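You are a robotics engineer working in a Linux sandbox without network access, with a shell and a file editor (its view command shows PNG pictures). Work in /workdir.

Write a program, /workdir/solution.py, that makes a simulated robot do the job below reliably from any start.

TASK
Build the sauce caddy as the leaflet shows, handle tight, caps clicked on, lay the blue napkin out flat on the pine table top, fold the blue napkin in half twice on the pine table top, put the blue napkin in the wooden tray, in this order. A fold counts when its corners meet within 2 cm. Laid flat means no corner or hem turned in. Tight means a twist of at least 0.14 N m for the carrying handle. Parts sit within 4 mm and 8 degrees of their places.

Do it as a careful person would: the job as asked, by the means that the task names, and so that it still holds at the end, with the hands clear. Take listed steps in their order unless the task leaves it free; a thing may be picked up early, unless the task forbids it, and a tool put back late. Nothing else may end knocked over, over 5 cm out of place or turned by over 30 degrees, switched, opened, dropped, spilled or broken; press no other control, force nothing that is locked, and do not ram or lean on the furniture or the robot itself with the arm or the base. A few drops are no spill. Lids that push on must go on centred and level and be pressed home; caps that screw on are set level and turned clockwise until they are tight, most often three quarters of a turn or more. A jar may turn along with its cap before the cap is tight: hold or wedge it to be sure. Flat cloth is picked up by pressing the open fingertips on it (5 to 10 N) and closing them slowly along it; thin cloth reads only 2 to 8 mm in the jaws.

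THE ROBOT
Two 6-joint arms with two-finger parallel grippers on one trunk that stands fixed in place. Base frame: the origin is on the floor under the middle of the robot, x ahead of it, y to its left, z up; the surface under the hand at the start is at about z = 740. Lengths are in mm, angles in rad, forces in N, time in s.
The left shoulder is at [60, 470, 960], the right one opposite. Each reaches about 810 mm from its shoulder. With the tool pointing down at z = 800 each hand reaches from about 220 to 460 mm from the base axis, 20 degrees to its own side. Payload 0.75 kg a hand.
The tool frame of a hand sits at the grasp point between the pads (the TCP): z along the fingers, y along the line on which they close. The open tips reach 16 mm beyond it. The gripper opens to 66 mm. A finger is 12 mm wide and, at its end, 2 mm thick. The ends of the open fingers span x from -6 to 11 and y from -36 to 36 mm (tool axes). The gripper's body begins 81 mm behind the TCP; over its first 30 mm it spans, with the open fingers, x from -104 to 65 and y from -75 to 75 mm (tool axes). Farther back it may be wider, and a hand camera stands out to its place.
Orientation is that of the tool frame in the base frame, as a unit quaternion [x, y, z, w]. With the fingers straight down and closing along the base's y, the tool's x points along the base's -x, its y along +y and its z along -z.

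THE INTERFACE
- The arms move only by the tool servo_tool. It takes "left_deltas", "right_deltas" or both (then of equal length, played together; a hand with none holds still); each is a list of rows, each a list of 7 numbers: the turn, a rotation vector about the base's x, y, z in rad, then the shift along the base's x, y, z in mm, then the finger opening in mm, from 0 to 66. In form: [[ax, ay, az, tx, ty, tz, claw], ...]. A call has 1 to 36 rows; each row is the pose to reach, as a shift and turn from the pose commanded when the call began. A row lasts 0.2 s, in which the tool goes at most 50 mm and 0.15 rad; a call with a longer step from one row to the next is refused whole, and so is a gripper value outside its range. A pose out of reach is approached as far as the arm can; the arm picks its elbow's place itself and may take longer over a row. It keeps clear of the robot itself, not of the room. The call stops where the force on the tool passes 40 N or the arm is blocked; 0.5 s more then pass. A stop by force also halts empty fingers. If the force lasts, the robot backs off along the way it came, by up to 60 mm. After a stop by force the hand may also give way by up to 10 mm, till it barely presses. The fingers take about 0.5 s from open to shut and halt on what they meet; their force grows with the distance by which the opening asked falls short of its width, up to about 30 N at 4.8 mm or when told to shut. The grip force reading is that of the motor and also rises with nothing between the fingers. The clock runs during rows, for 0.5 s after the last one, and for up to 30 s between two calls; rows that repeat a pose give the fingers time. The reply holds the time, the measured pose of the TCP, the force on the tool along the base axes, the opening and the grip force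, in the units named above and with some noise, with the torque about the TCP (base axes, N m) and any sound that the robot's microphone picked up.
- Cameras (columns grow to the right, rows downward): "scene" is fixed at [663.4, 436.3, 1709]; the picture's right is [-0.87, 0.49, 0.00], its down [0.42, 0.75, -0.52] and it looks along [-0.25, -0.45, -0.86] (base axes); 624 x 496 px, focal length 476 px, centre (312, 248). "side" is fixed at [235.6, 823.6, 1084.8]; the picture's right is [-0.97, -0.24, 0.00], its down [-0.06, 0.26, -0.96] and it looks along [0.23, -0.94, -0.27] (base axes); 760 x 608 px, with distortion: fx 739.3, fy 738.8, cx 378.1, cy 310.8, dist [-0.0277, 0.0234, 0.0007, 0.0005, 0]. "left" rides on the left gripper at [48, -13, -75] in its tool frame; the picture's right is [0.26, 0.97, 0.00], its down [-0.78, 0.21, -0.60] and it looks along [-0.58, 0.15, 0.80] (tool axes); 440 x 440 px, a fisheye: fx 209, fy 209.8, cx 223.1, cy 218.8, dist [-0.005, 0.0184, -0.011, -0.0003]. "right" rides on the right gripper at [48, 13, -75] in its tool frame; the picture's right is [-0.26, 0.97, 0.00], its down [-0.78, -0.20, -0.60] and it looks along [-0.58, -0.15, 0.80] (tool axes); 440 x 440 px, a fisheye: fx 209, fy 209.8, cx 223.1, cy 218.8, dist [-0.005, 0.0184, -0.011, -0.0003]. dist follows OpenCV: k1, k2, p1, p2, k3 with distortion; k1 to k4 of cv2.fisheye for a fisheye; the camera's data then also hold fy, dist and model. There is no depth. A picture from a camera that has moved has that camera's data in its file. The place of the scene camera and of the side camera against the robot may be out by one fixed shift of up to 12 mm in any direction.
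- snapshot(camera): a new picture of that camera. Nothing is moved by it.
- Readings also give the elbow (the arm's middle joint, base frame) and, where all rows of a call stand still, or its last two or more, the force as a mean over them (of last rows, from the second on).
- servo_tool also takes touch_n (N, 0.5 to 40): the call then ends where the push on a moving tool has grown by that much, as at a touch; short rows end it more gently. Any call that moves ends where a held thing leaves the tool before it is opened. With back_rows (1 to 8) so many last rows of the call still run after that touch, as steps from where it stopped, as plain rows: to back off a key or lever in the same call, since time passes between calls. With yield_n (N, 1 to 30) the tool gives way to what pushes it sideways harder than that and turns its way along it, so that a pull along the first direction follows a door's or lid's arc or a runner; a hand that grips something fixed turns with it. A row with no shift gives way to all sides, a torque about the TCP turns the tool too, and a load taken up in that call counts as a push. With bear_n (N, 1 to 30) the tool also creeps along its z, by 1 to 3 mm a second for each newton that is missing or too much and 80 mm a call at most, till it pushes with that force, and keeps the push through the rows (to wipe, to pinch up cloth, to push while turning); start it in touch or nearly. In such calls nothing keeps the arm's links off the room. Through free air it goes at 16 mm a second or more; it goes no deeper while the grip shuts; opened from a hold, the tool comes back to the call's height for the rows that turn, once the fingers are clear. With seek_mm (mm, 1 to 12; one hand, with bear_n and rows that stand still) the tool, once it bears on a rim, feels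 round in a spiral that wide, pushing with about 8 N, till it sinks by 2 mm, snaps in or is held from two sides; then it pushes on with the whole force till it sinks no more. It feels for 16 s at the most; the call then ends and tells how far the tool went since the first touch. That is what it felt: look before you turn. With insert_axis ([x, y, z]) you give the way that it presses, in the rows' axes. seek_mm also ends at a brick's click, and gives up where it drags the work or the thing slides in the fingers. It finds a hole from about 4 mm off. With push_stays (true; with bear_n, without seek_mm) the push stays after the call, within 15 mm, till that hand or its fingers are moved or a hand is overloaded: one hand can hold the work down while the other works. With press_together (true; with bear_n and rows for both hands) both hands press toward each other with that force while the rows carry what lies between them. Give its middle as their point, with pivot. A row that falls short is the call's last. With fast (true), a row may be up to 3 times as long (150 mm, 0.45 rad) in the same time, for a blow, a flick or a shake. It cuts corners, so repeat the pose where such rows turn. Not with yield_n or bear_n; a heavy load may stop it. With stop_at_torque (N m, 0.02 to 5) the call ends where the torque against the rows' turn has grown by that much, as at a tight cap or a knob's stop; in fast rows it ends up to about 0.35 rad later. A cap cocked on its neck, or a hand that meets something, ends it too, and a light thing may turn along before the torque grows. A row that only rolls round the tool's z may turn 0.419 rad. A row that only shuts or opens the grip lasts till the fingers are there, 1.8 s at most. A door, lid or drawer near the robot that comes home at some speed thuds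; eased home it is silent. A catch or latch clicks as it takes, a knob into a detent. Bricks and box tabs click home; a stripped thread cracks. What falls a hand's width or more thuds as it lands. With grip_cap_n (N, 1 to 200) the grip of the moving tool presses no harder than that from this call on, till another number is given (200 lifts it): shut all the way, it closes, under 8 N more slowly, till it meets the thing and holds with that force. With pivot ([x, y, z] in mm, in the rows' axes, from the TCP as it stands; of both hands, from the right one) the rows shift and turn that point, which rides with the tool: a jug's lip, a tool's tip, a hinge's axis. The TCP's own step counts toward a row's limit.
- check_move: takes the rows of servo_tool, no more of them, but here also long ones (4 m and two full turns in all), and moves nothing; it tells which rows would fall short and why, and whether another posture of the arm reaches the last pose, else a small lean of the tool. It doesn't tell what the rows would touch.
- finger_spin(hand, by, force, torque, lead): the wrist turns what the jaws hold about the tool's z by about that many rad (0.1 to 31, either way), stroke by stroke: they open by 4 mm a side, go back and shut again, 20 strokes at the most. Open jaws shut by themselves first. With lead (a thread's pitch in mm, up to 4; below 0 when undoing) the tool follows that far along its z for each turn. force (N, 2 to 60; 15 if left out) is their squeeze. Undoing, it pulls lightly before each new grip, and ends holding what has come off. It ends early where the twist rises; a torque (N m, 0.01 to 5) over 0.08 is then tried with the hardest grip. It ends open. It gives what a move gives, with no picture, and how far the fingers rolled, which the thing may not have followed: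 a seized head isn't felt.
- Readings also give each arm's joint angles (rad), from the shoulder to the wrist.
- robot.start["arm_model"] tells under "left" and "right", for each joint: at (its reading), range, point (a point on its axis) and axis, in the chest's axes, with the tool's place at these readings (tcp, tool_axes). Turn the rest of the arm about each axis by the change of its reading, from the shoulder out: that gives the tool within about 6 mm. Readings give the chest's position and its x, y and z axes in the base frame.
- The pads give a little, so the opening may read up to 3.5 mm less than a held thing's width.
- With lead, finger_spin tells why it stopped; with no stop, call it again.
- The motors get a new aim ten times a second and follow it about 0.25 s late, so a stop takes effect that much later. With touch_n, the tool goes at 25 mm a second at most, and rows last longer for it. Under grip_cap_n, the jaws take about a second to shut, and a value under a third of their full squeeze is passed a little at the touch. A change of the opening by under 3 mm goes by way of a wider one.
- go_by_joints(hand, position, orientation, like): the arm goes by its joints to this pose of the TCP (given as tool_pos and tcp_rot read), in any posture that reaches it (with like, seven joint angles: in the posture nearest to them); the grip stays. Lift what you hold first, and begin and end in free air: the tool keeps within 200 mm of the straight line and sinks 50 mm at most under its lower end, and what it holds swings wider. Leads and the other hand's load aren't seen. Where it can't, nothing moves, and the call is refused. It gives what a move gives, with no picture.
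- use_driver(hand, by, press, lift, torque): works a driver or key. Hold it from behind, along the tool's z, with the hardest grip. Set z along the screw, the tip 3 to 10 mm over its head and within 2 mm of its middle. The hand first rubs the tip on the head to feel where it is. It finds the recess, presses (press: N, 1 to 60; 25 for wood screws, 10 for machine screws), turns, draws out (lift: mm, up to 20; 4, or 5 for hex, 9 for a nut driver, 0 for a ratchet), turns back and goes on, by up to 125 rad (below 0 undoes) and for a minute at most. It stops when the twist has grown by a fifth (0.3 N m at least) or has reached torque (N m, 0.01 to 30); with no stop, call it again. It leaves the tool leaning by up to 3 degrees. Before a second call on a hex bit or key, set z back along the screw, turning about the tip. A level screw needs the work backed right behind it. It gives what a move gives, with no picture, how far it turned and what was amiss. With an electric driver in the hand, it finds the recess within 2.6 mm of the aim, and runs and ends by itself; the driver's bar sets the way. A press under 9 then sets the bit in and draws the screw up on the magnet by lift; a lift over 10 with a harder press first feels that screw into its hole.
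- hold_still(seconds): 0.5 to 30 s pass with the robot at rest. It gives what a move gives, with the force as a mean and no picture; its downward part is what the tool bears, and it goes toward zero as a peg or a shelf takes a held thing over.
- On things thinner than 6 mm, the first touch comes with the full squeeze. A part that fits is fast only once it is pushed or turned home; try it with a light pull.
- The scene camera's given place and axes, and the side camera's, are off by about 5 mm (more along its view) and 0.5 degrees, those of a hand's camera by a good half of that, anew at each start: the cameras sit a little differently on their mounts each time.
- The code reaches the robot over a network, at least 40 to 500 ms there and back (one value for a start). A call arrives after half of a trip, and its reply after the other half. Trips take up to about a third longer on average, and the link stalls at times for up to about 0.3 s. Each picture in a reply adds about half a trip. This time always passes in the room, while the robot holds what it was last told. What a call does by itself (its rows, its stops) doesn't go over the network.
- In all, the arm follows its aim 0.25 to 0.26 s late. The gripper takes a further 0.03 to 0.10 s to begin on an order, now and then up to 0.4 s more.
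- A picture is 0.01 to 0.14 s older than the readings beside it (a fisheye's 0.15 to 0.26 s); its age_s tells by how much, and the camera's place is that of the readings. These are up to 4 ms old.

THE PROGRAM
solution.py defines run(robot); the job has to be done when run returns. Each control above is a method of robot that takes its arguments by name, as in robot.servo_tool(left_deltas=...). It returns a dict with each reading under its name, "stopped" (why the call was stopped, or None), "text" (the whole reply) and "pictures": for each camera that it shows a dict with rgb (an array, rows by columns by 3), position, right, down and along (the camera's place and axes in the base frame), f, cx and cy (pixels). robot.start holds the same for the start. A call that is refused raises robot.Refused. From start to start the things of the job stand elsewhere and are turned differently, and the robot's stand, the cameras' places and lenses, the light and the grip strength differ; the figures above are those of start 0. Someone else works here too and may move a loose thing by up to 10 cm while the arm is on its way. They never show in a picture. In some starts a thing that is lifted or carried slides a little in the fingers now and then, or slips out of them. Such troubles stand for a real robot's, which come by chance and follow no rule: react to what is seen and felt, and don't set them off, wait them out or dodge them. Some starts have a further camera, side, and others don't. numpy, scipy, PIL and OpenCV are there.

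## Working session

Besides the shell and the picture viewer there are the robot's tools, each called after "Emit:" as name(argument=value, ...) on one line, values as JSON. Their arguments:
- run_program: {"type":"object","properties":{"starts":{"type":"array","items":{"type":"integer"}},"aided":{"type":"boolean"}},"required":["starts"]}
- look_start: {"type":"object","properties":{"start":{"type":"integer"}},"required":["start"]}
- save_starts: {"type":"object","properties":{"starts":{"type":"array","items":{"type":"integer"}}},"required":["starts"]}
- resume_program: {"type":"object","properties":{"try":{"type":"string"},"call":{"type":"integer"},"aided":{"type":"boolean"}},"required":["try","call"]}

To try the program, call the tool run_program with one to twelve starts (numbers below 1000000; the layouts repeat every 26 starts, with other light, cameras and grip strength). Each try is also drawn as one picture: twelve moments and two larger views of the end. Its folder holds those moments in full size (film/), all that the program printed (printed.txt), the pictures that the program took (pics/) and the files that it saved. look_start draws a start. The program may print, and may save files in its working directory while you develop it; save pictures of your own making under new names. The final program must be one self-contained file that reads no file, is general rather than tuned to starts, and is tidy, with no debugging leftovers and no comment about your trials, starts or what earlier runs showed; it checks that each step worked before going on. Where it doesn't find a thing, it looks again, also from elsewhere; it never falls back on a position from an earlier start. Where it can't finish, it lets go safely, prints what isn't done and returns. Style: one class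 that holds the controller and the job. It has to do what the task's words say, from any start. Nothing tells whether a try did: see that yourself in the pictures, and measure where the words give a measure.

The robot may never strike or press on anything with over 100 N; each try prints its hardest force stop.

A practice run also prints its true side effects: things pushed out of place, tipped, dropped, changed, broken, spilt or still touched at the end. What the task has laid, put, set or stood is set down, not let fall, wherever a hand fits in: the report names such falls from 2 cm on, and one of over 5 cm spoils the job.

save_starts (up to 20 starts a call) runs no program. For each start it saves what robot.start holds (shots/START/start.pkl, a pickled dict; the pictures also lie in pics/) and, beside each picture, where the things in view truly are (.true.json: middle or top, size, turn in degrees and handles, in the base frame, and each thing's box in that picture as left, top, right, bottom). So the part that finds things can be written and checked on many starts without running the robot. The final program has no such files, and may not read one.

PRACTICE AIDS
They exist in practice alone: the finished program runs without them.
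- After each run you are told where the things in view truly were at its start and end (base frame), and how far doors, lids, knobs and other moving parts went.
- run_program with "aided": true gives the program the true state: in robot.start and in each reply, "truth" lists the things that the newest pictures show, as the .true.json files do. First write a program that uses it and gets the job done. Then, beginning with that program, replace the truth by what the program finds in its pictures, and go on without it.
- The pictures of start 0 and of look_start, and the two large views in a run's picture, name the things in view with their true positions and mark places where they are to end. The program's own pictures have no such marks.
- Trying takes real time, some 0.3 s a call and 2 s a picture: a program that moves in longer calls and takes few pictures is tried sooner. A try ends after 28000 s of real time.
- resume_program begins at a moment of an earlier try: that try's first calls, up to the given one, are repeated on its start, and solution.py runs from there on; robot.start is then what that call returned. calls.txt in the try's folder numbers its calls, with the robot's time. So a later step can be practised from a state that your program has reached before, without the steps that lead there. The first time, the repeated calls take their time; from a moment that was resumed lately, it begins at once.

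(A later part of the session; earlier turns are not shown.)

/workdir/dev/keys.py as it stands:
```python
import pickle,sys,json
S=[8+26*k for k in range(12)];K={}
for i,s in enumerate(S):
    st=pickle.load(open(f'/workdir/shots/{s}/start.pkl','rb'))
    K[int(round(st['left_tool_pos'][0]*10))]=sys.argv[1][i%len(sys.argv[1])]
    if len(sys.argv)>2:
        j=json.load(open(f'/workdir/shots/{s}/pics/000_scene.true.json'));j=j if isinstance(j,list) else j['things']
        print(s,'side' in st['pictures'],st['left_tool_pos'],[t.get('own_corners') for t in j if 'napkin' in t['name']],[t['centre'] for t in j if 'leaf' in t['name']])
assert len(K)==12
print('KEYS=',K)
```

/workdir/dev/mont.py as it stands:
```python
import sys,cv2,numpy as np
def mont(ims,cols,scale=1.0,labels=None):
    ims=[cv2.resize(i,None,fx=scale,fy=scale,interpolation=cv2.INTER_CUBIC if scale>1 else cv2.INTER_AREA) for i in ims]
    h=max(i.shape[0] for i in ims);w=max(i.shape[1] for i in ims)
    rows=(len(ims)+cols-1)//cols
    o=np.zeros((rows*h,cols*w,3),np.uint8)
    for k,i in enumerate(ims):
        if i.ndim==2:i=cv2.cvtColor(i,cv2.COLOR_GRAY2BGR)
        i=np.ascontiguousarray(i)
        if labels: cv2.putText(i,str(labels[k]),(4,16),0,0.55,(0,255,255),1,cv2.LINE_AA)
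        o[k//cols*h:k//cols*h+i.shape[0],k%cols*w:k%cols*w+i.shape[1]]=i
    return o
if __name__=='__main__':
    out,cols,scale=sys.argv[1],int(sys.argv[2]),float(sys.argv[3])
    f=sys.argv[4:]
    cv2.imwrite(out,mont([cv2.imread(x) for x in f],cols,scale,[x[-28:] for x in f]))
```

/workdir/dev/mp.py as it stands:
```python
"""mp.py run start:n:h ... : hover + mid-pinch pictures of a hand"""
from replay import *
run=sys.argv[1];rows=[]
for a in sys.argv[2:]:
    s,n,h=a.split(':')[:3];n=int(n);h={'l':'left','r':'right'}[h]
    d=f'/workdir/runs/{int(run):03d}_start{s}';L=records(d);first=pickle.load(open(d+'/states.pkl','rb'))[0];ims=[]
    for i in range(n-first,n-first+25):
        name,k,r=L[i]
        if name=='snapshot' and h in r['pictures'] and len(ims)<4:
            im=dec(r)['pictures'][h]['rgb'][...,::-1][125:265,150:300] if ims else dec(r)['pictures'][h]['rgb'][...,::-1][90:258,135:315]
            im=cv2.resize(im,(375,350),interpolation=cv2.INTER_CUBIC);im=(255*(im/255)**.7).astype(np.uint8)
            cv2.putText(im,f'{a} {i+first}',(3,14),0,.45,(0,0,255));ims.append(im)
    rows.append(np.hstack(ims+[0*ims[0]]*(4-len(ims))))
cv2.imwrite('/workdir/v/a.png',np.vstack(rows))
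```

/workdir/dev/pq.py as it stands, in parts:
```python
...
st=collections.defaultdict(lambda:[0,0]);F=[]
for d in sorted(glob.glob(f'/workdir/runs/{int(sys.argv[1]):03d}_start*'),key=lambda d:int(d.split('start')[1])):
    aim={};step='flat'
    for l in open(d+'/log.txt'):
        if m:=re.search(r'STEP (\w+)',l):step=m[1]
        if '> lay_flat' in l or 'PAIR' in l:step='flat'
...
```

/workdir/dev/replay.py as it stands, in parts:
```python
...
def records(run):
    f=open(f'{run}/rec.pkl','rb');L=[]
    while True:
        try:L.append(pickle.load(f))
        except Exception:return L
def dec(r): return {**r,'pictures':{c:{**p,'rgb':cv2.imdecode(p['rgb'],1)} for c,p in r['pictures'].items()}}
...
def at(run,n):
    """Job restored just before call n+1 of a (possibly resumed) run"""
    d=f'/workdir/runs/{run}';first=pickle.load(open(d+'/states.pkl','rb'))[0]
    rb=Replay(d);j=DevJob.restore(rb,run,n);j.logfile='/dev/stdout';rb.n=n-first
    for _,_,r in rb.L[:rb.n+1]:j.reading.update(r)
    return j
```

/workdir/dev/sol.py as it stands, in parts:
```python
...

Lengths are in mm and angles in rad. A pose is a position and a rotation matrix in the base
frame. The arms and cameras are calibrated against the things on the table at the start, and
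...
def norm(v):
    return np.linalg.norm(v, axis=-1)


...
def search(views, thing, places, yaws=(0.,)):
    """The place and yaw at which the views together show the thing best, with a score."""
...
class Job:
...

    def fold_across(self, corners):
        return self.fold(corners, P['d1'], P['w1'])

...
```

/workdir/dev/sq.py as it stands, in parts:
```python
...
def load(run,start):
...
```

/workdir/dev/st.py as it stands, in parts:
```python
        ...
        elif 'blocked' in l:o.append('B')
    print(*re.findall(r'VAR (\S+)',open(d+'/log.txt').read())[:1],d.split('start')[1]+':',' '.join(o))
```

View /workdir/v/a.png

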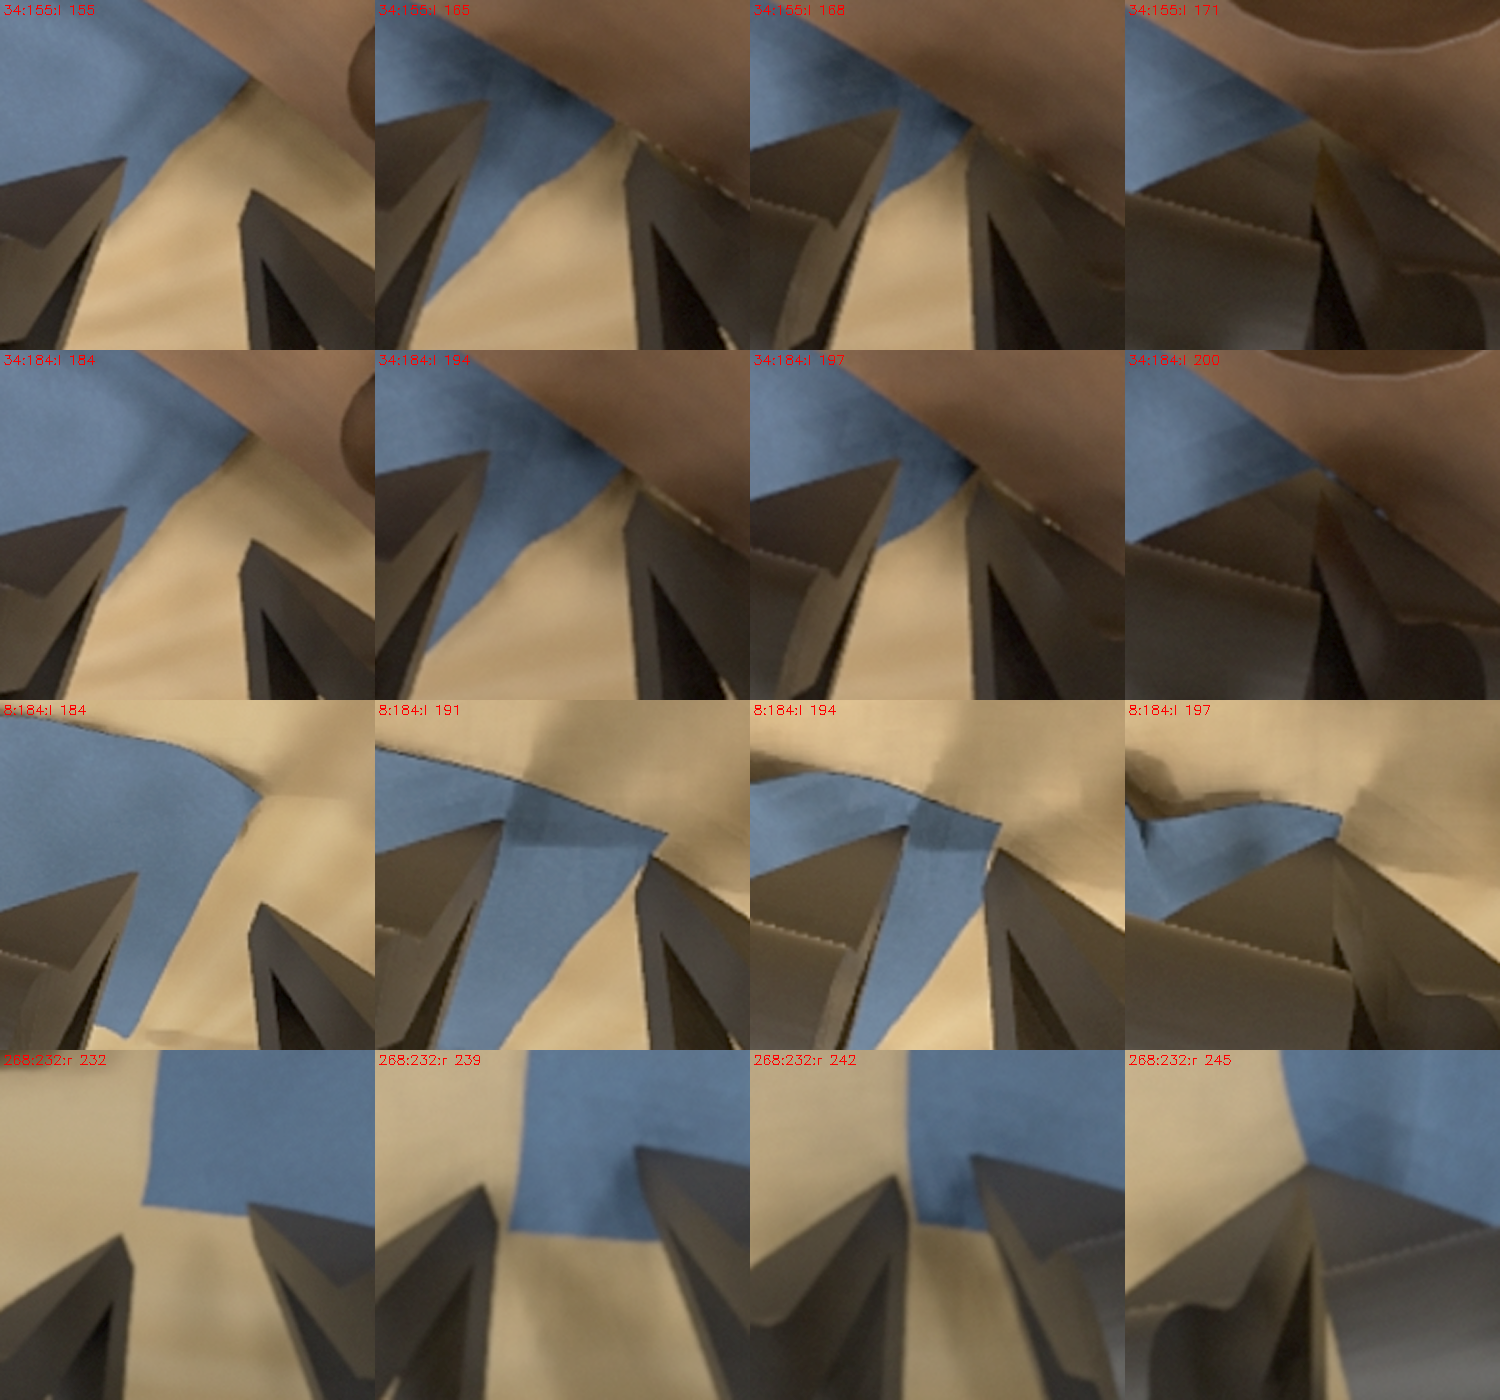

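```bash
cd /workdir/dev; sed -i 's/(375,350)/(240,224)/; s/cv2.imwrite.*/rows+=[0*rows[0]]*(len(rows)%2);cv2.imwrite("\/workdir\/v\/a.png",np.vstack([np.hstack(rows[i:i+2]) for i in range(0,len(rows),2)]))/' mp.py; python3 mp.py 56 138:246:r 164:213:l 268:206:r 216:402:r 268:469:l 164:379:l 138:187:l 190:355:r 164:155:l 294:371:l
```

```text
(no output)
```

View /workdir/v/a.png

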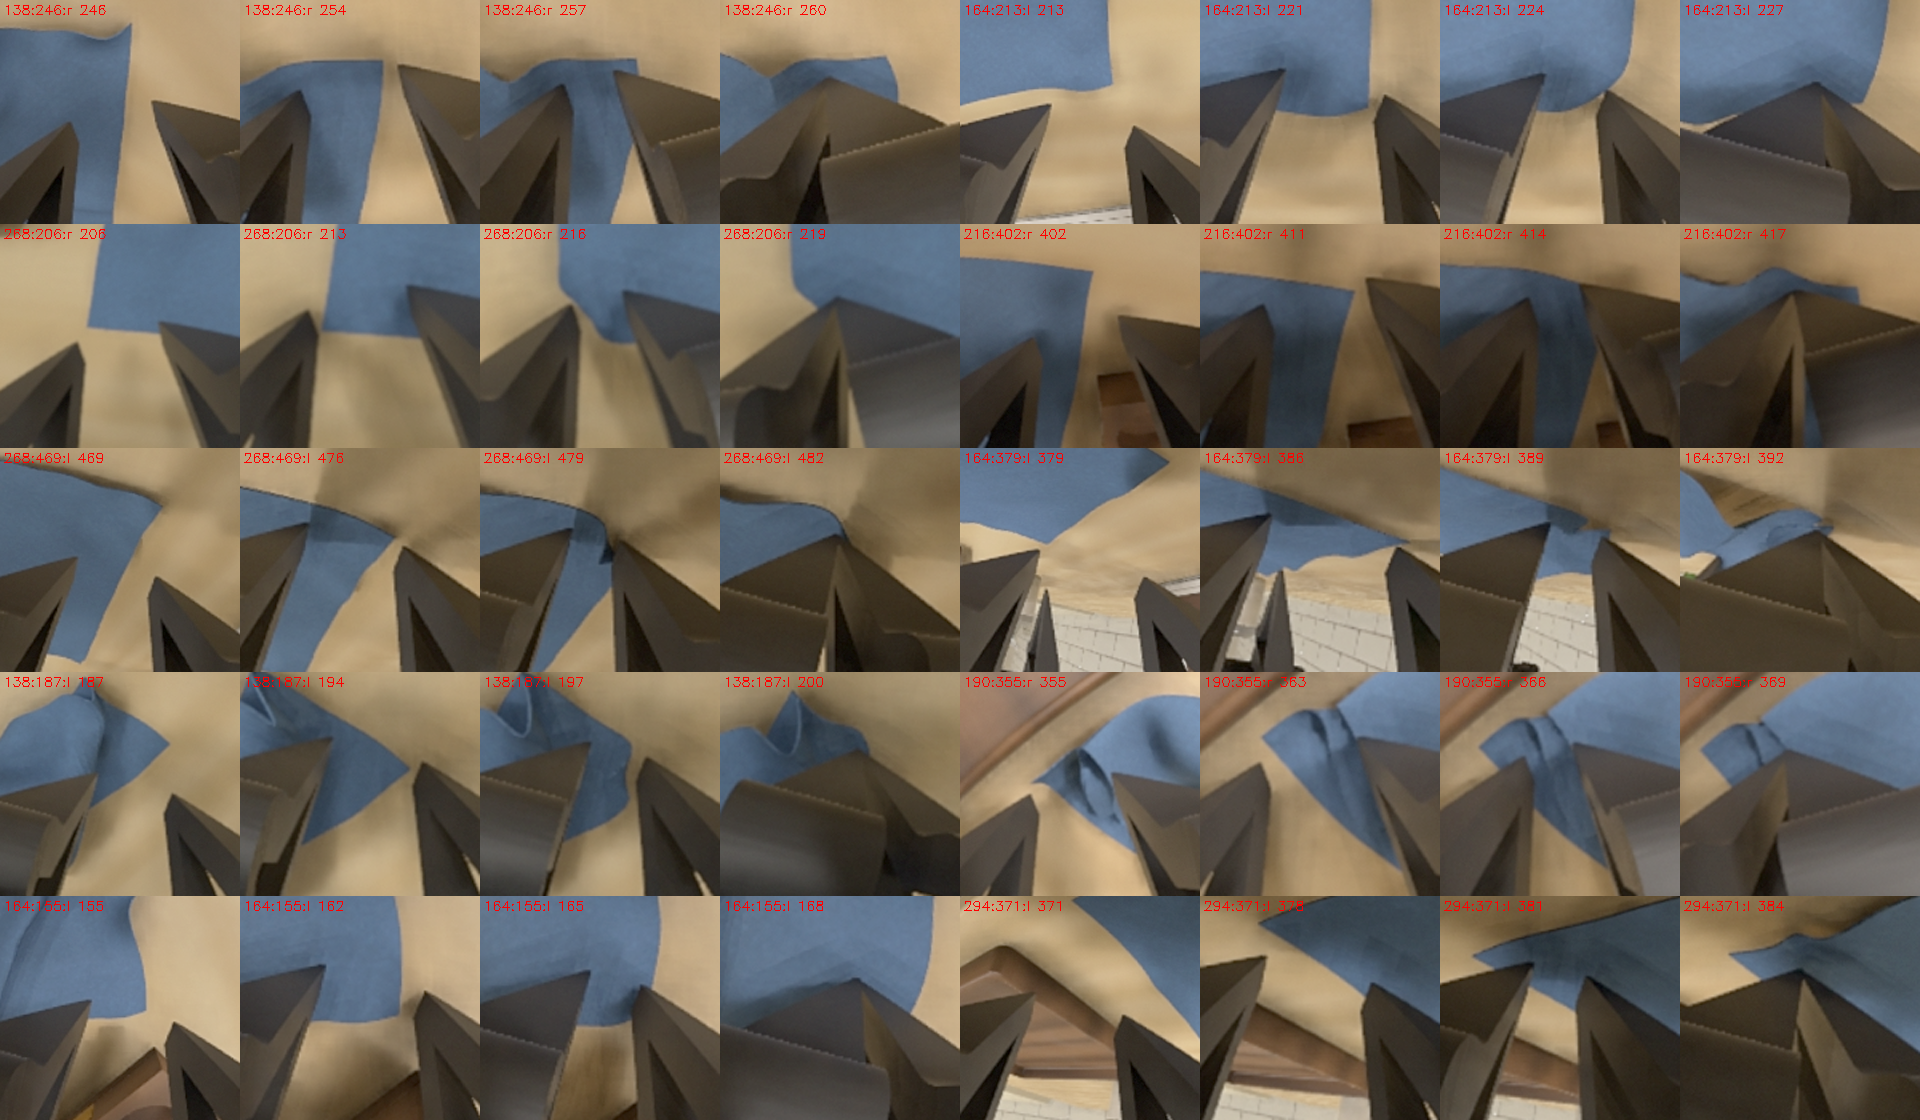

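```bash
cd /workdir/dev; cat > fr2.py <<'E'
"""fr2.py run size cols [starts]: top views before/after each fold step"""
import sys,glob,re,cv2,numpy as np
ims=[];sz=int(sys.argv[2]);cols=int(sys.argv[3])
for d in sorted(glob.glob(f'/workdir/runs/{int(sys.argv[1]):03d}_start*'),key=lambda d:int(d.split('start')[1])):
    s=d.split('start')[1]
    if sys.argv[4:] and s not in sys.argv[4:]:continue
    txt=open(d+'/log.txt').read();on=None;o=[];last=None;var=''.join(re.findall(r'VAR (\S+)',txt)[:1])
    def add(n,t):
        im=cv2.resize(cv2.imread(d+'/top_%04d.png'%n)[45:-45,45:-45],(sz,sz),interpolation=cv2.INTER_AREA);cv2.putText(im,f'{var}{s}:{n} {t}',(2,11),0,.4,(0,0,0));ims.append(im)
    for l in txt.split('\n'):
        if 'HANG off' in l or 'HANG laid' in l:on=1
        if m:=re.search(r'STEP (\w+)',l):step=m[1]
        if m:=re.search(r'^(\d+) .*NAP (\w+) (\[.*\]\]) open (\d+)',l):
            C=np.array(eval(m[3]))
            if on:
                D=lambda a,b:int(np.linalg.norm(C[a]-C[b]))
                if step=='fold_across':add(last,'flat');t=str(min([D(0,1),D(2,3)],[D(0,3),D(1,2)]))
                else:t=str(sorted([D(0,1),D(2,3),D(0,3),D(1,2)])+[D(0,2),D(1,3)])
                o.append(step[-5:]+t);add(int(m[1]),t.replace(' ',''));on=None
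            last=int(m[1])
    print(var,s,*o)
ims+=[0*ims[0]]*(-len(ims)%cols)
cv2.imwrite('/workdir/v/a.png',np.vstack([np.hstack(ims[i:i+cols]) for i in range(0,len(ims),cols)]))
E
python3 fr2.py 56 240 8
```

```text
A 8 cross[4, 7] along[7, 14, 172, 183, 18, 175] cross[38, 35] along[27, 52, 115, 150, 56, 140] tray[38, 42, 112, 155, 45, 145]
B 34 cross[11, 22] along[19, 25, 32, 36, 13, 13] tray[19, 27, 33, 40, 8, 15]
A 60 cross[22, 19] along[14, 17, 31, 35, 49, 17] tray[14, 42, 56, 72, 55, 27]
B 86 cross[13, 8] along[4, 16, 16, 22, 15, 21] tray[5, 15, 18, 25, 14, 22]
A 112 cross[5, 23] along[17, 20, 34, 34, 49, 22] tray[15, 19, 38, 39, 52, 26]
B 138
A 164 cross[4, 6] along[2, 15, 38, 47, 38, 18] tray[3, 27, 29, 29, 25, 27]
B 190 cross[21, 17] along[15, 19, 91, 95, 93, 90]
A 216 cross[44, 32] along[15, 65, 91, 147, 77, 132]
B 242 cross[54, 37] along[30, 44, 46, 62, 18, 90] tray[30, 45, 47, 74, 34, 92]
A 268 cross[27, 41]
B 294
```

View /workdir/v/a.png

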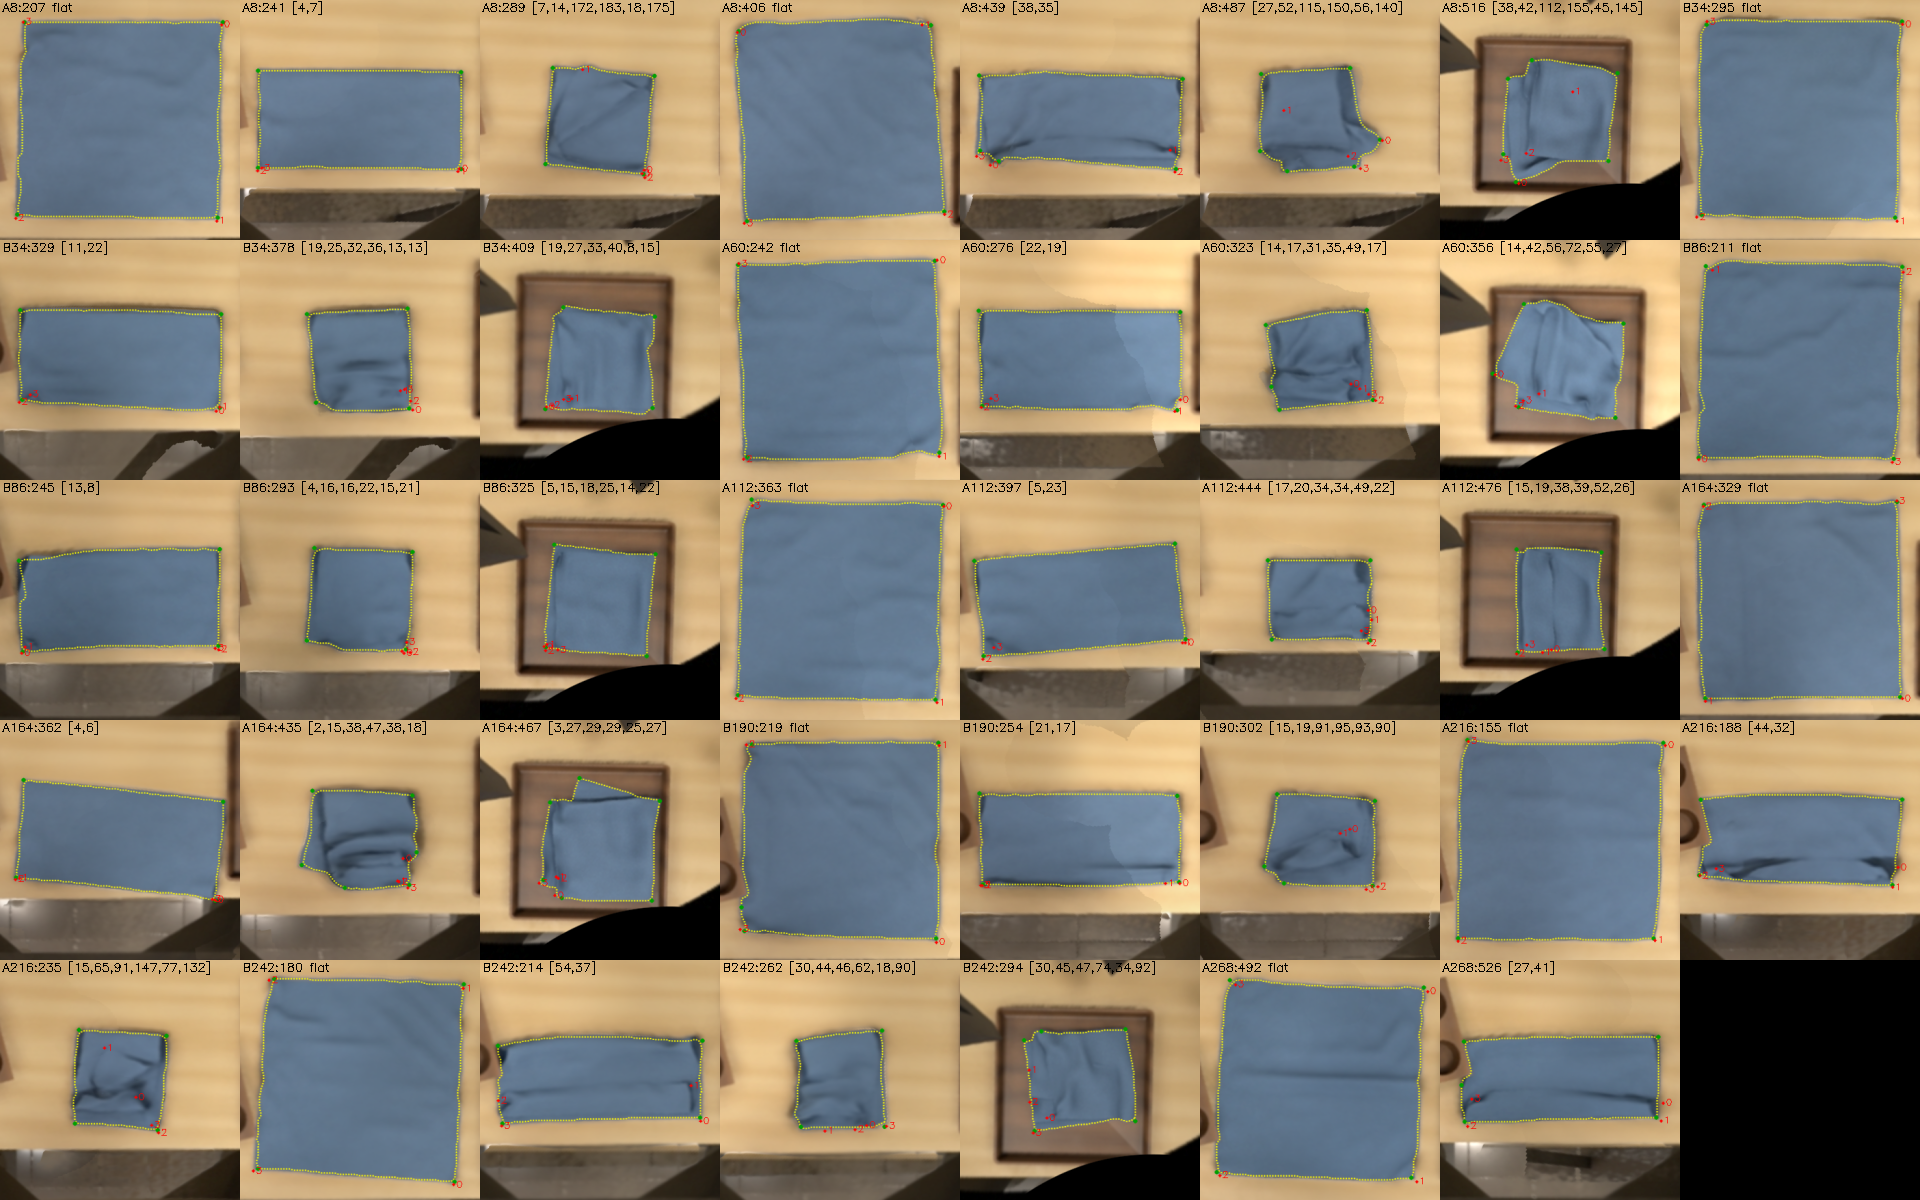

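```bash
cd /workdir/dev; cat > fv.py <<'E'
"""fv.py run size cols start:from:to ... : zoomed side/scene pictures at HANG moments"""
from replay import *
import re
ims=[];sz=int(sys.argv[2]);cols=int(sys.argv[3])
for a in sys.argv[4:]:
    s,lo,hi=(a.split(':')+[0,9999])[:3] if ':' not in a else a.split(':')
    d=f'/workdir/runs/{int(sys.argv[1]):03d}_start{s}';L=records(d);first=pickle.load(open(d+'/states.pkl','rb'))[0]
    for l in open(d+'/log.txt'):
        if (m:=re.search(r'^(\d+) .*HANG (\w+) (\[\[.*?\]\])',l)) and int(lo)<=int(m[1])<=int(hi) and m[2] not in os.environ.get('SKIP','').split():
            p=list(dec(L[int(m[1])-first][2])['pictures'].values())[0];C=np.array(eval(m[3]),float)
            c=(C.min(0)+C.max(0))/2;c[2]=min(max(c[2],760),1000);c[0]=max(c[0],335) if c[1]>-230 else c[0];v=c-p['position'];z=v@p['along']
            u=np.array([p['cx'],p['cy']])+p['f']*np.array([v@p['right'],v@p['down']])/z;k=sz/(float(os.environ.get('MM',330))*p['f']/z)
            im=cv2.warpAffine(p['rgb'][...,::-1],np.array([[k,0,sz/2-k*u[0]],[0,k,sz*.3-k*u[1]]]),(sz,int(sz*.6)),flags=cv2.INTER_CUBIC)
            cv2.putText(im,f'{s}:{m[1]} {m[2]}',(2,11),0,.4,(0,0,255));ims.append(im)
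ims+=[0*ims[0]]*(-len(ims)%cols)
cv2.imwrite('/workdir/v/a.png',np.vstack([np.hstack(ims[i:i+cols]) for i in range(0,len(ims),cols)]))
E
python3 keys.py AB v | cut -c1-12; for s in 8 216 242 268; do grep -E "HOLDS|HANG (held|down|off)|measure corner" ../runs/056_start$s/log.txt | sed 's/array//g; s/  */ /g; s/span.* g / g /; s/axis.*//' | cut -c1-210 | head -6; done
```

```text
8 True [265.
34 True [376
60 True [352
86 True [351
112 True [26
138 True [32
164 True [34
190 True [36
216 True [30
242 True [26
268 True [36
294 True [35
KEYS= {2658:
227 t364 HANG held [[533, -206, 767], [269, -201, 741], [274, 95, 741], [541, 80, 766]] [] tips [543. 76. 757.] [ 536. -200. 758.]  g 1.5 1.5
227 t364 HOLDS {'left': ([18.01, 8.38]), 'right': ([21.99, 8.72])}
231 t368 measure corner [276.8 95.7 742. ] d [1. 8.4 0. ] 
231 t368 measure corner [ 269.7 -205.3 742. ] d [-2.6 -4.7 -0. ] 
234 t373 HANG down [[288, -203, 760], [268, -200, 741], [274, 93, 741], [289, 92, 756]] [('10', 28), ('32', 21)] tips [291. 88. 746.] [ 291. -197. 748.]  g 1.5 1.5
237 t378 HANG off [[272, -202, 741], [268, -200, 741], [269, 93, 741], [273, 87, 744]] [('10', 4), ('32', 8)] tips [279. 91. 848.] [ 277. -201. 848.]  g 29.8 29.6
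174 t326 HANG held [[539, -206, 765], [282, -173, 741], [307, 115, 741], [546, 75, 741]] [] tips [535. 74. 751.] [ 541. -193. 756.]  g 1.5 1.6
174 t326 HOLDS {'left': ([24.32, 11.01]), 'right': ([22.48, 10.39])}
178 t331 measure corner [300.1 114.7 742. ] d [23.5 18.2 -0. ] 
178 t331 measure corner [ 285. -180.4 742. ] d [ 9.2 15. -0. ] 
181 t336 HANG down [[305, -183, 758], [282, -163, 741], [296, 107, 741], [331, 100, 743]] [('10', 35), ('32', 36)] tips [319. 103. 746.] [ 306. -171. 747.]  g 1.5 1.6
184 t342 HANG off [[310, -174, 774], [281, -166, 741], [298, 116, 741], [308, 92, 760]] [('10', 45), ('32', 32)] tips [310. 107. 847.] [ 295. -171. 848.]  g 30.0 29.6
199 t429 HANG held [[276, -203, 749], [532, -196, 777], [536, 73, 747], [286, 91, 743]] [] tips [537. 61. 752.] [ 533. -198. 758.]  g 1.8 1.6
199 t429 HOLDS {'left': ([24.88, 11.07]), 'right': ([23.51, 9.35])}
203 t434 measure corner [288. 91.9 742. ] d [-2.4 -3.1 0. ] 
203 t434 measure corner [ 277.3 -207.3 742. ] d [ 9. -10.1 -0. ] 
206 t441 HANG down [[277, -199, 742], [297, -196, 769], [305, 90, 743], [281, 90, 742]] [('10', 34), ('32', 24)] tips [307. 79. 747.] [ 298. -198. 748.]  g 1.8 1.6
210 t448 HANG off [[277, -200, 745], [329, -186, 756], [307, 96, 748], [270, 91, 743]] [('10', 55), ('32', 38)] tips [286. 86. 847.] [ 270. -200. 850.]  g 16.6 15.5
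512 t815 HANG held [[532, -204, 757], [277, -186, 741], [298, 101, 741], [541, 65, 762]] [] tips [544. 70. 758.] [ 536. -192. 758.]  g 2.3 1.9
512 t815 HOLDS {'left': ([23.43, 9.5 ]), 'right': ([21.41, 11.69])}
516 t820 measure corner [292.1 106.8 742. ] d [ 2.9 3.9 -0. ] 
516 t820 measure corner [ 276.6 -184.7 742. ] d [-1.4 6.3 0. ] 
519 t825 HANG down [[293, -187, 749], [276, -184, 741], [279, 99, 741], [307, 92, 752]] [('10', 19), ('32', 31)] tips [309. 97. 747.] [ 297. -174. 748.]  g 2.3 1.9
522 t830 HANG off [[302, -185, 750], [276, -182, 743], [268, 101, 741], [308, 95, 749]] [('10', 27), ('32', 41)] tips [298. 100. 848.] [ 287. -173. 850.]  g 30.4 29.6
```

```bash
cd /workdir/dev; SKIP="taut swivelled" python3 fv.py 56 320 6 8:220:290 216:170:240 242:195:265 86:225:295 164:345:440 34:310:380
```

```text
(no output)
```

View /workdir/v/a.png

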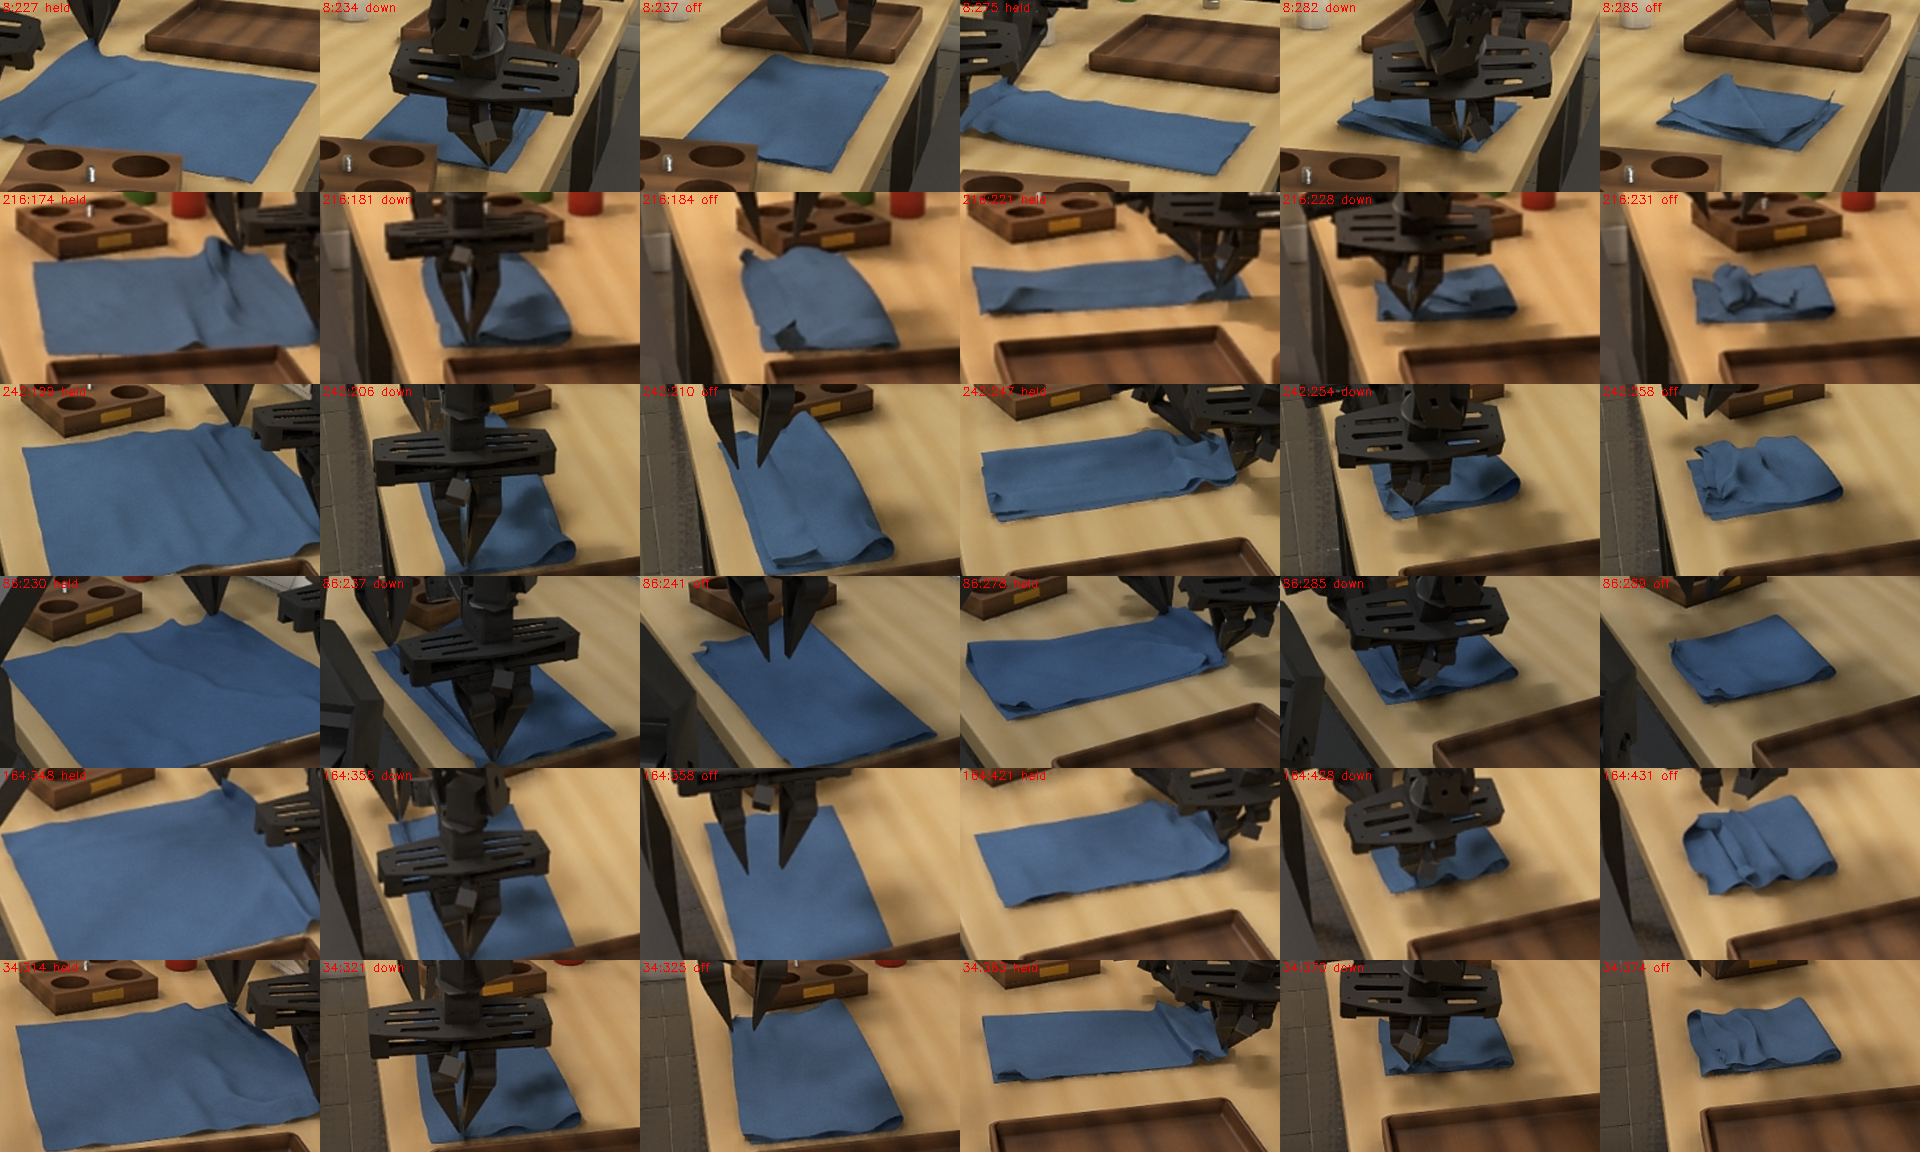

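```bash
cd /workdir/dev; grep -h "out of reach" ../runs/056_start{8,34,190,268,294}/log.txt | cut -c1-230 | head -20; cat > q.py <<'E'
from replay import *
for run,n in (('056_start8',280),('056_start34',368),('056_start294',400)):
    L=records('/workdir/runs/'+run)
    for i,(name,k,r) in enumerate(L):
        if 'out of reach' in r.get('text','') and i>=n-8:
            print(run,i,[l for l in r['text'].split('\n') if 'reach' in l],r['left_joint angles'],r['right_joint angles'],r['left_tool_pos'],r['right_tool_pos']);break
E
python3 q.py; sed -n 1,200p ../src/70_planning.py
```

```text
263 t424   < servo_tool {'bear_n': 5}  ['left hand out of reach, approached as far as the arm can: row 3 (row 3: joint 2 at its end (1 is at the shoulder); short by 0.0 mm and 0.0 rad)']
264 t425   < servo_tool {'bear_n': 5}  ['left hand out of reach, approached as far as the arm can: row 2 (row 2: joint 2 at its end (1 is at the shoulder); short by 0.0 mm and 0.0 rad)']
461 t741   < servo_tool {'bear_n': 5}  ['left hand out of reach, approached as far as the arm can: row 2 (row 2: joint 2 at its end (1 is at the shoulder); short by 0.0 mm and 0.0 rad)']
462 t742   < servo_tool {'bear_n': 5}  ['left hand out of reach, approached as far as the arm can: row 2 (row 2: joint 2 at its end (1 is at the shoulder); short by 0.0 mm and 0.0 rad)']
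463 t743   < servo_tool {'bear_n': 5}  ['left hand out of reach, approached as far as the arm can: row 2 (row 2: joint 2 at its end (1 is at the shoulder); short by 0.0 mm and 0.0 rad)']
351 t541   < servo_tool {'bear_n': 5}  ['left hand out of reach, approached as far as the arm can: row 4 (row 4: joint 2 at its end (1 is at the shoulder); short by 0.0 mm and 0.0 rad)']
352 t542   < servo_tool {'bear_n': 5}  ['left hand out of reach, approached as far as the arm can: row 2 (row 2: joint 2 at its end (1 is at the shoulder); short by 0.0 mm and 0.0 rad)']
353 t543   < servo_tool {'bear_n': 5}  ['left hand out of reach, approached as far as the arm can: row 2 (row 2: joint 2 at its end (1 is at the shoulder); short by 0.0 mm and 0.0 rad)']
160 t302   < servo_tool {}  ["left hand out of reach, approached as far as the arm can: row 4 (row 4: the arm would meet the robot's body; short by 6.0 mm and 0.0 rad)"]
273 t486   < servo_tool {}  ['left hand out of reach, approached as far as the arm can: row 3 (row 3: joint 2 at its end (1 is at the shoulder); short by 6.0 mm and 0.017 rad)']
275 t489   < servo_tool {'bear_n': 5}  ['left hand out of reach, approached as far as the arm can: row 3 (row 3: joint 2 at its end (1 is at the shoulder); short by 0.0 mm and 0.0 rad)']
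276 t490   < servo_tool {'bear_n': 5}  ['left hand out of reach, approached as far as the arm can: row 1 (row 1: joint 2 at its end (1 is at the shoulder); short by 0.0 mm and 0.017 rad)']
277 t491   < servo_tool {'bear_n': 5}  ['left hand out of reach, approached as far as the arm can: row 1 (row 1: joint 2 at its end (1 is at the shoulder); short by 0.0 mm and 0.0 rad)']
233 t389   < servo_tool {}  ["left hand out of reach, approached as far as the arm can: row 4 (row 4: the arm would meet the robot's body; short by 3.0 mm and 0.0 rad)"]
373 t634   < servo_tool {}  ["left hand out of reach, approached as far as the arm can: row 3 (row 3: the arm would meet the robot's body; short by 16.0 mm and 0.0 rad)"]
402 t671   < servo_tool {'bear_n': 5}  ['left hand out of reach, approached as far as the arm can: row 3 (row 3: joint 2 at its end (1 is at the shoulder); short by 0.0 mm and 0.0 rad)']
403 t672   < servo_tool {'bear_n': 5}  ['left hand out of reach, approached as far as the arm can: row 3 (row 3: joint 2 at its end (1 is at the shoulder); short by 0.0 mm and 0.0 rad)']
431 t729   < servo_tool {}  ["left hand out of reach, approached as far as the arm can: row 4 (row 4: the arm would meet the robot's body; short by 5.0 mm and 0.0 rad)"]
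056_start8 461 ['left hand out of reach, approached as far as the arm can: row 2 (row 2: joint 2 at its end (1 is at the shoulder); short by 0.0 mm and 0.0 rad)'] [0.635, 1.225, 0.0, 0.75, 0.963, 0.679, -1.382] [0.49, 0.988, 0.0, 1.07, 0.492, 0.911, -1.368] [556.5, -24.4, 760.2] [546.7, -125.6, 754.6]
056_start294 402 ['left hand out of reach, approached as far as the arm can: row 3 (row 3: joint 2 at its end (1 is at the shoulder); short by 0.0 mm and 0.0 rad)'] [1.286, 1.229, 0.0, 0.553, -0.182, 0.932, 0.218] [0.548, 0.97, 0.0, 1.037, 0.014, 0.998, -0.005] [277.8, -174.0, 762.0] [554.4, -165.9, 756.0]
    # ------------------------------------------------------------ planning

    def arm_spheres(self, hand, track, gap=None):
        """Spheres that cover the arm and its load, for each set of joint angles."""
        arm = self.arms[hand]
        body = hand_spheres(hand, self.gap(hand) if gap is None else gap)
        for thing in self.carried(hand) if gap is None else ():
            pos, rot = compose(invert(self.tool(hand)), (thing.pos, thing.rot))
            spheres = thing_spheres(thing)
            body = np.vstack([body, np.c_[spheres[:, :3] @ rot.T + pos, spheres[:, 3]]])
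        centres = []
        for q in track:
            elbow, wrist, rot = arm_frames(hand, q + arm.error.value[:6])
            centres.append(np.vstack([(body[:, :3] + UP * HAND_LENGTH) @ rot.T + wrist,
                                      np.linspace(elbow, wrist, 6)]))
        return np.array(centres) + arm.error.value[6:], np.r_[body[:, 3], [48] * 6]

    def clearance(self, hand, track, gap=None, ignore=()):
        """How far the arm keeps from everything; given a gap, as if empty and the other parked."""
        centres, radii = self.arm_spheres(hand, track, gap)
        room = centres[..., 2] - TABLE + np.where(radii < 8, 30, 0)
        room = np.minimum(room, norm((centres - SHOULDER[hand])[..., :2]) - 90
                          + 3 * np.maximum(centres[..., 2] - SHOULDER[hand][2], 0))
        room = np.minimum(room, block_distance(centres[..., ::2] - STAND))
        skipped = [thing.name for thing in (*ignore, *self.carried(hand))]
        for thing in self.things.values():
            if thing.pos is not None and thing.name not in skipped:
                room = np.minimum(room, distance_to(thing, centres))
        if len(self.heap):
            room = np.minimum(room, KDTree(self.heap).query(centres, distance_upper_bound=120)[0] - 4)
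        if gap is None:
            others, sizes = self.arm_spheres(OTHER[hand], [self.joints(OTHER[hand])])
            for centre, size in zip(others[0][sizes > 10], sizes[sizes > 10]):
                room = np.minimum(room, norm(centres - centre) - size - 10)
        return (room - radii).min(1)

    def apart(self, tracks):
        """How far the arms keep from each other on tracks that they follow together."""
        if len(tracks) < 2:
            return np.inf
        (a, size_a), (b, size_b) = [self.arm_spheres(hand, track[::-2], OPEN) for hand, track in tracks.items()]
        return (norm(a[:, :, None] - b[:, None]) - size_a[:, None] - size_b).min()

    def swing_to(self, poses, **options):
        """Swings one arm or both to their poses, on a way as wide as keeps them apart."""
        direct = {hand: self.swing(hand, pose) for hand, pose in poses.items()}
        bow = np.outer(np.sin(np.linspace(0, np.pi, 25)).clip(0) ** .7, np.eye(6)[0])
        choices = [{hand: list(track - width * bow) for hand, track in direct.items()} for width in (0, .1, .2, .3)]
        self.follow(max(choices, key=lambda tracks: min(round(self.apart(tracks), 0), 40)), **options)

    def awkwardness(self, hand, poses, gap, headroom=0., ignore=()):
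        """A cost for each pose, which is come at from above; infinite where it can't be taken."""
        joints = np.array([[self.joints_for(hand, raised(pose, height))
                            for height in np.linspace(0, headroom, 3 if headroom else 1)]
                           for pose in poses])
        cost = np.full(len(poses), np.inf)
        fine = within_limits(joints).all(1)
        if fine.any():
            q = joints[fine]
            room = self.clearance(hand, q.reshape(-1, 6), gap, ignore).reshape(len(q), -1).min(1)
            cost[fine] = (np.where(room > 1, 4 * np.exp(-room.clip(0) / 8), np.inf)
                          + 1.5 * ramp(q[:, :, 2].min(1), 1.1, .5) ** 2 + 1.5 * ramp(abs(q[:, 0, 4]), .6, 0) ** 2
                          + ramp(q[:, 0, 1], 1.1, 1.2) + .3 * q[:, 0, 3] ** 2 + .04 * q[:, 0, 5] ** 2)
        return cost

    def overhead(self, hand, pose, z):
        """The pose raised to a height, and drawn in as far as the arm's reach demands."""
        pos = at_height(pose[0], max(z, pose[0][2]))
        least_bend = JOINT_LOW[2] - .05 + .4 * ramp(pos[2] - pose[0][2], 60, 120)
        for _ in range(20):
            if self.joints_for(hand, (pos, pose[1]))[2] > least_bend:
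                break
            pos = pos + 12 * unit((SHOULDER[hand] - pos) * (1, 1, 0))
        return pos, pose[1]

    def travel(self, hand, pose, speed=1.):
        for _ in range(4):
            self.follow({hand: self.way_to(hand, pose)}, speed, rest=2)
            if norm(self.tool(hand)[0] - pose[0]) < 30:
                return
        raise RuntimeError(f'the {hand} arm does not get to where it is sent')

    def way_to(self, hand, pose):
        """A track to a pose in free air that keeps clear of everything."""
        ways = []
        for z in (0, 880, 920, 960, 1000, 1050, 1100, 1160):
            track = self.line(hand, [self.overhead(hand, self.tool(hand), z)])
            top = self.joints_for(hand, self.overhead(hand, pose, z))
            track += list(np.linspace(track[-1], top, 30)) + self.line(hand, [pose], top)
            room = self.clearance(hand, track)
            ways.append((min(room[12:44].min(), 30), -z, track))
            if ways[-1][0] == 30:
                break
        return max(ways)[2]

    def park(self, hand):
        if norm(self.tool(hand)[0] - self.rest_pose(hand)[0]) > 40:
            self.travel(hand, self.rest_pose(hand))

    def best_grasp(self, hand, thing, pose, tilt, gap, ignore=()):
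        """The cost and heading of the best grasp at this tilt, were the thing at this pose."""
        headings = bearing((pose[0] - SHOULDER[hand]) @ pose[1]) * (pose[1][2, 2] > .9) + np.arange(24) * np.pi / 12
        cost = self.awkwardness(hand, [grasp_on(thing, pose, heading, tilt) for heading in headings],
                                gap, HOVER, [thing, *ignore])
        return cost.min(), headings[cost.argmin()]

    def grasp_costs(self, hand, thing, pose, play, tilts=TILTS):
        gap = min(OPEN, grasp_of(thing)[2] + play)
        return np.array([self.best_grasp(hand, thing, pose, tilt, gap, self.mates(thing, pose))[0]
                         + (.5 if tilt >= 0 else 1.5) * abs(tilt) for tilt in tilts])

    def mates(self, thing, pose):
        """The part that the thing is joined to, if the pose is its seat."""
        return [thing.base] if norm(pose[0] - self.seat(thing)[0]) < 1 else []

    def viewpoint(self, target, places):
        """The hand and pose, with the camera at one of the places, from which to see a point best."""
        options = []
        for hand in self.empty_hands():
            poses, penalties = [], []
            for place, heading, tilt in product(places, np.arange(12) * np.pi / 6, (0, .35, .7)):
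                rot = pointing(heading, tilt)
                off_axis = np.arccos(unit(target - place) @ rot[:, 2])
                if off_axis < .3 or (off_axis < .75 and -.3 < unit(target - place) @ rot[:, 0] < .05):
                    poses.append((place - rot @ self.cameras[hand].mount[0], rot))
                    penalties.append(off_axis + norm(target - place) / 300
                                     + norm(place - self.tool(hand)[0]) / 1500)
            if poses:
                cost = self.awkwardness(hand, [raised(pose, -20) for pose in poses], OPEN, 20) + penalties
                options.append((cost.min(), hand, poses[cost.argmin()]))
        cost, hand, pose = min(options, default=(np.inf, None, None))
        return (hand, pose) if np.isfinite(cost) else None

    def look_at(self, target, places):
        """The views of a point from the best of the places: one, or none if no hand gets there."""
        found = self.viewpoint(target, places)
        if not found:
            return []
        hand, pose = found
        self.park(OTHER[hand])
        self.arms[hand].gap = OPEN
        self.travel(hand, pose)
        return [self.look(hand)]
```

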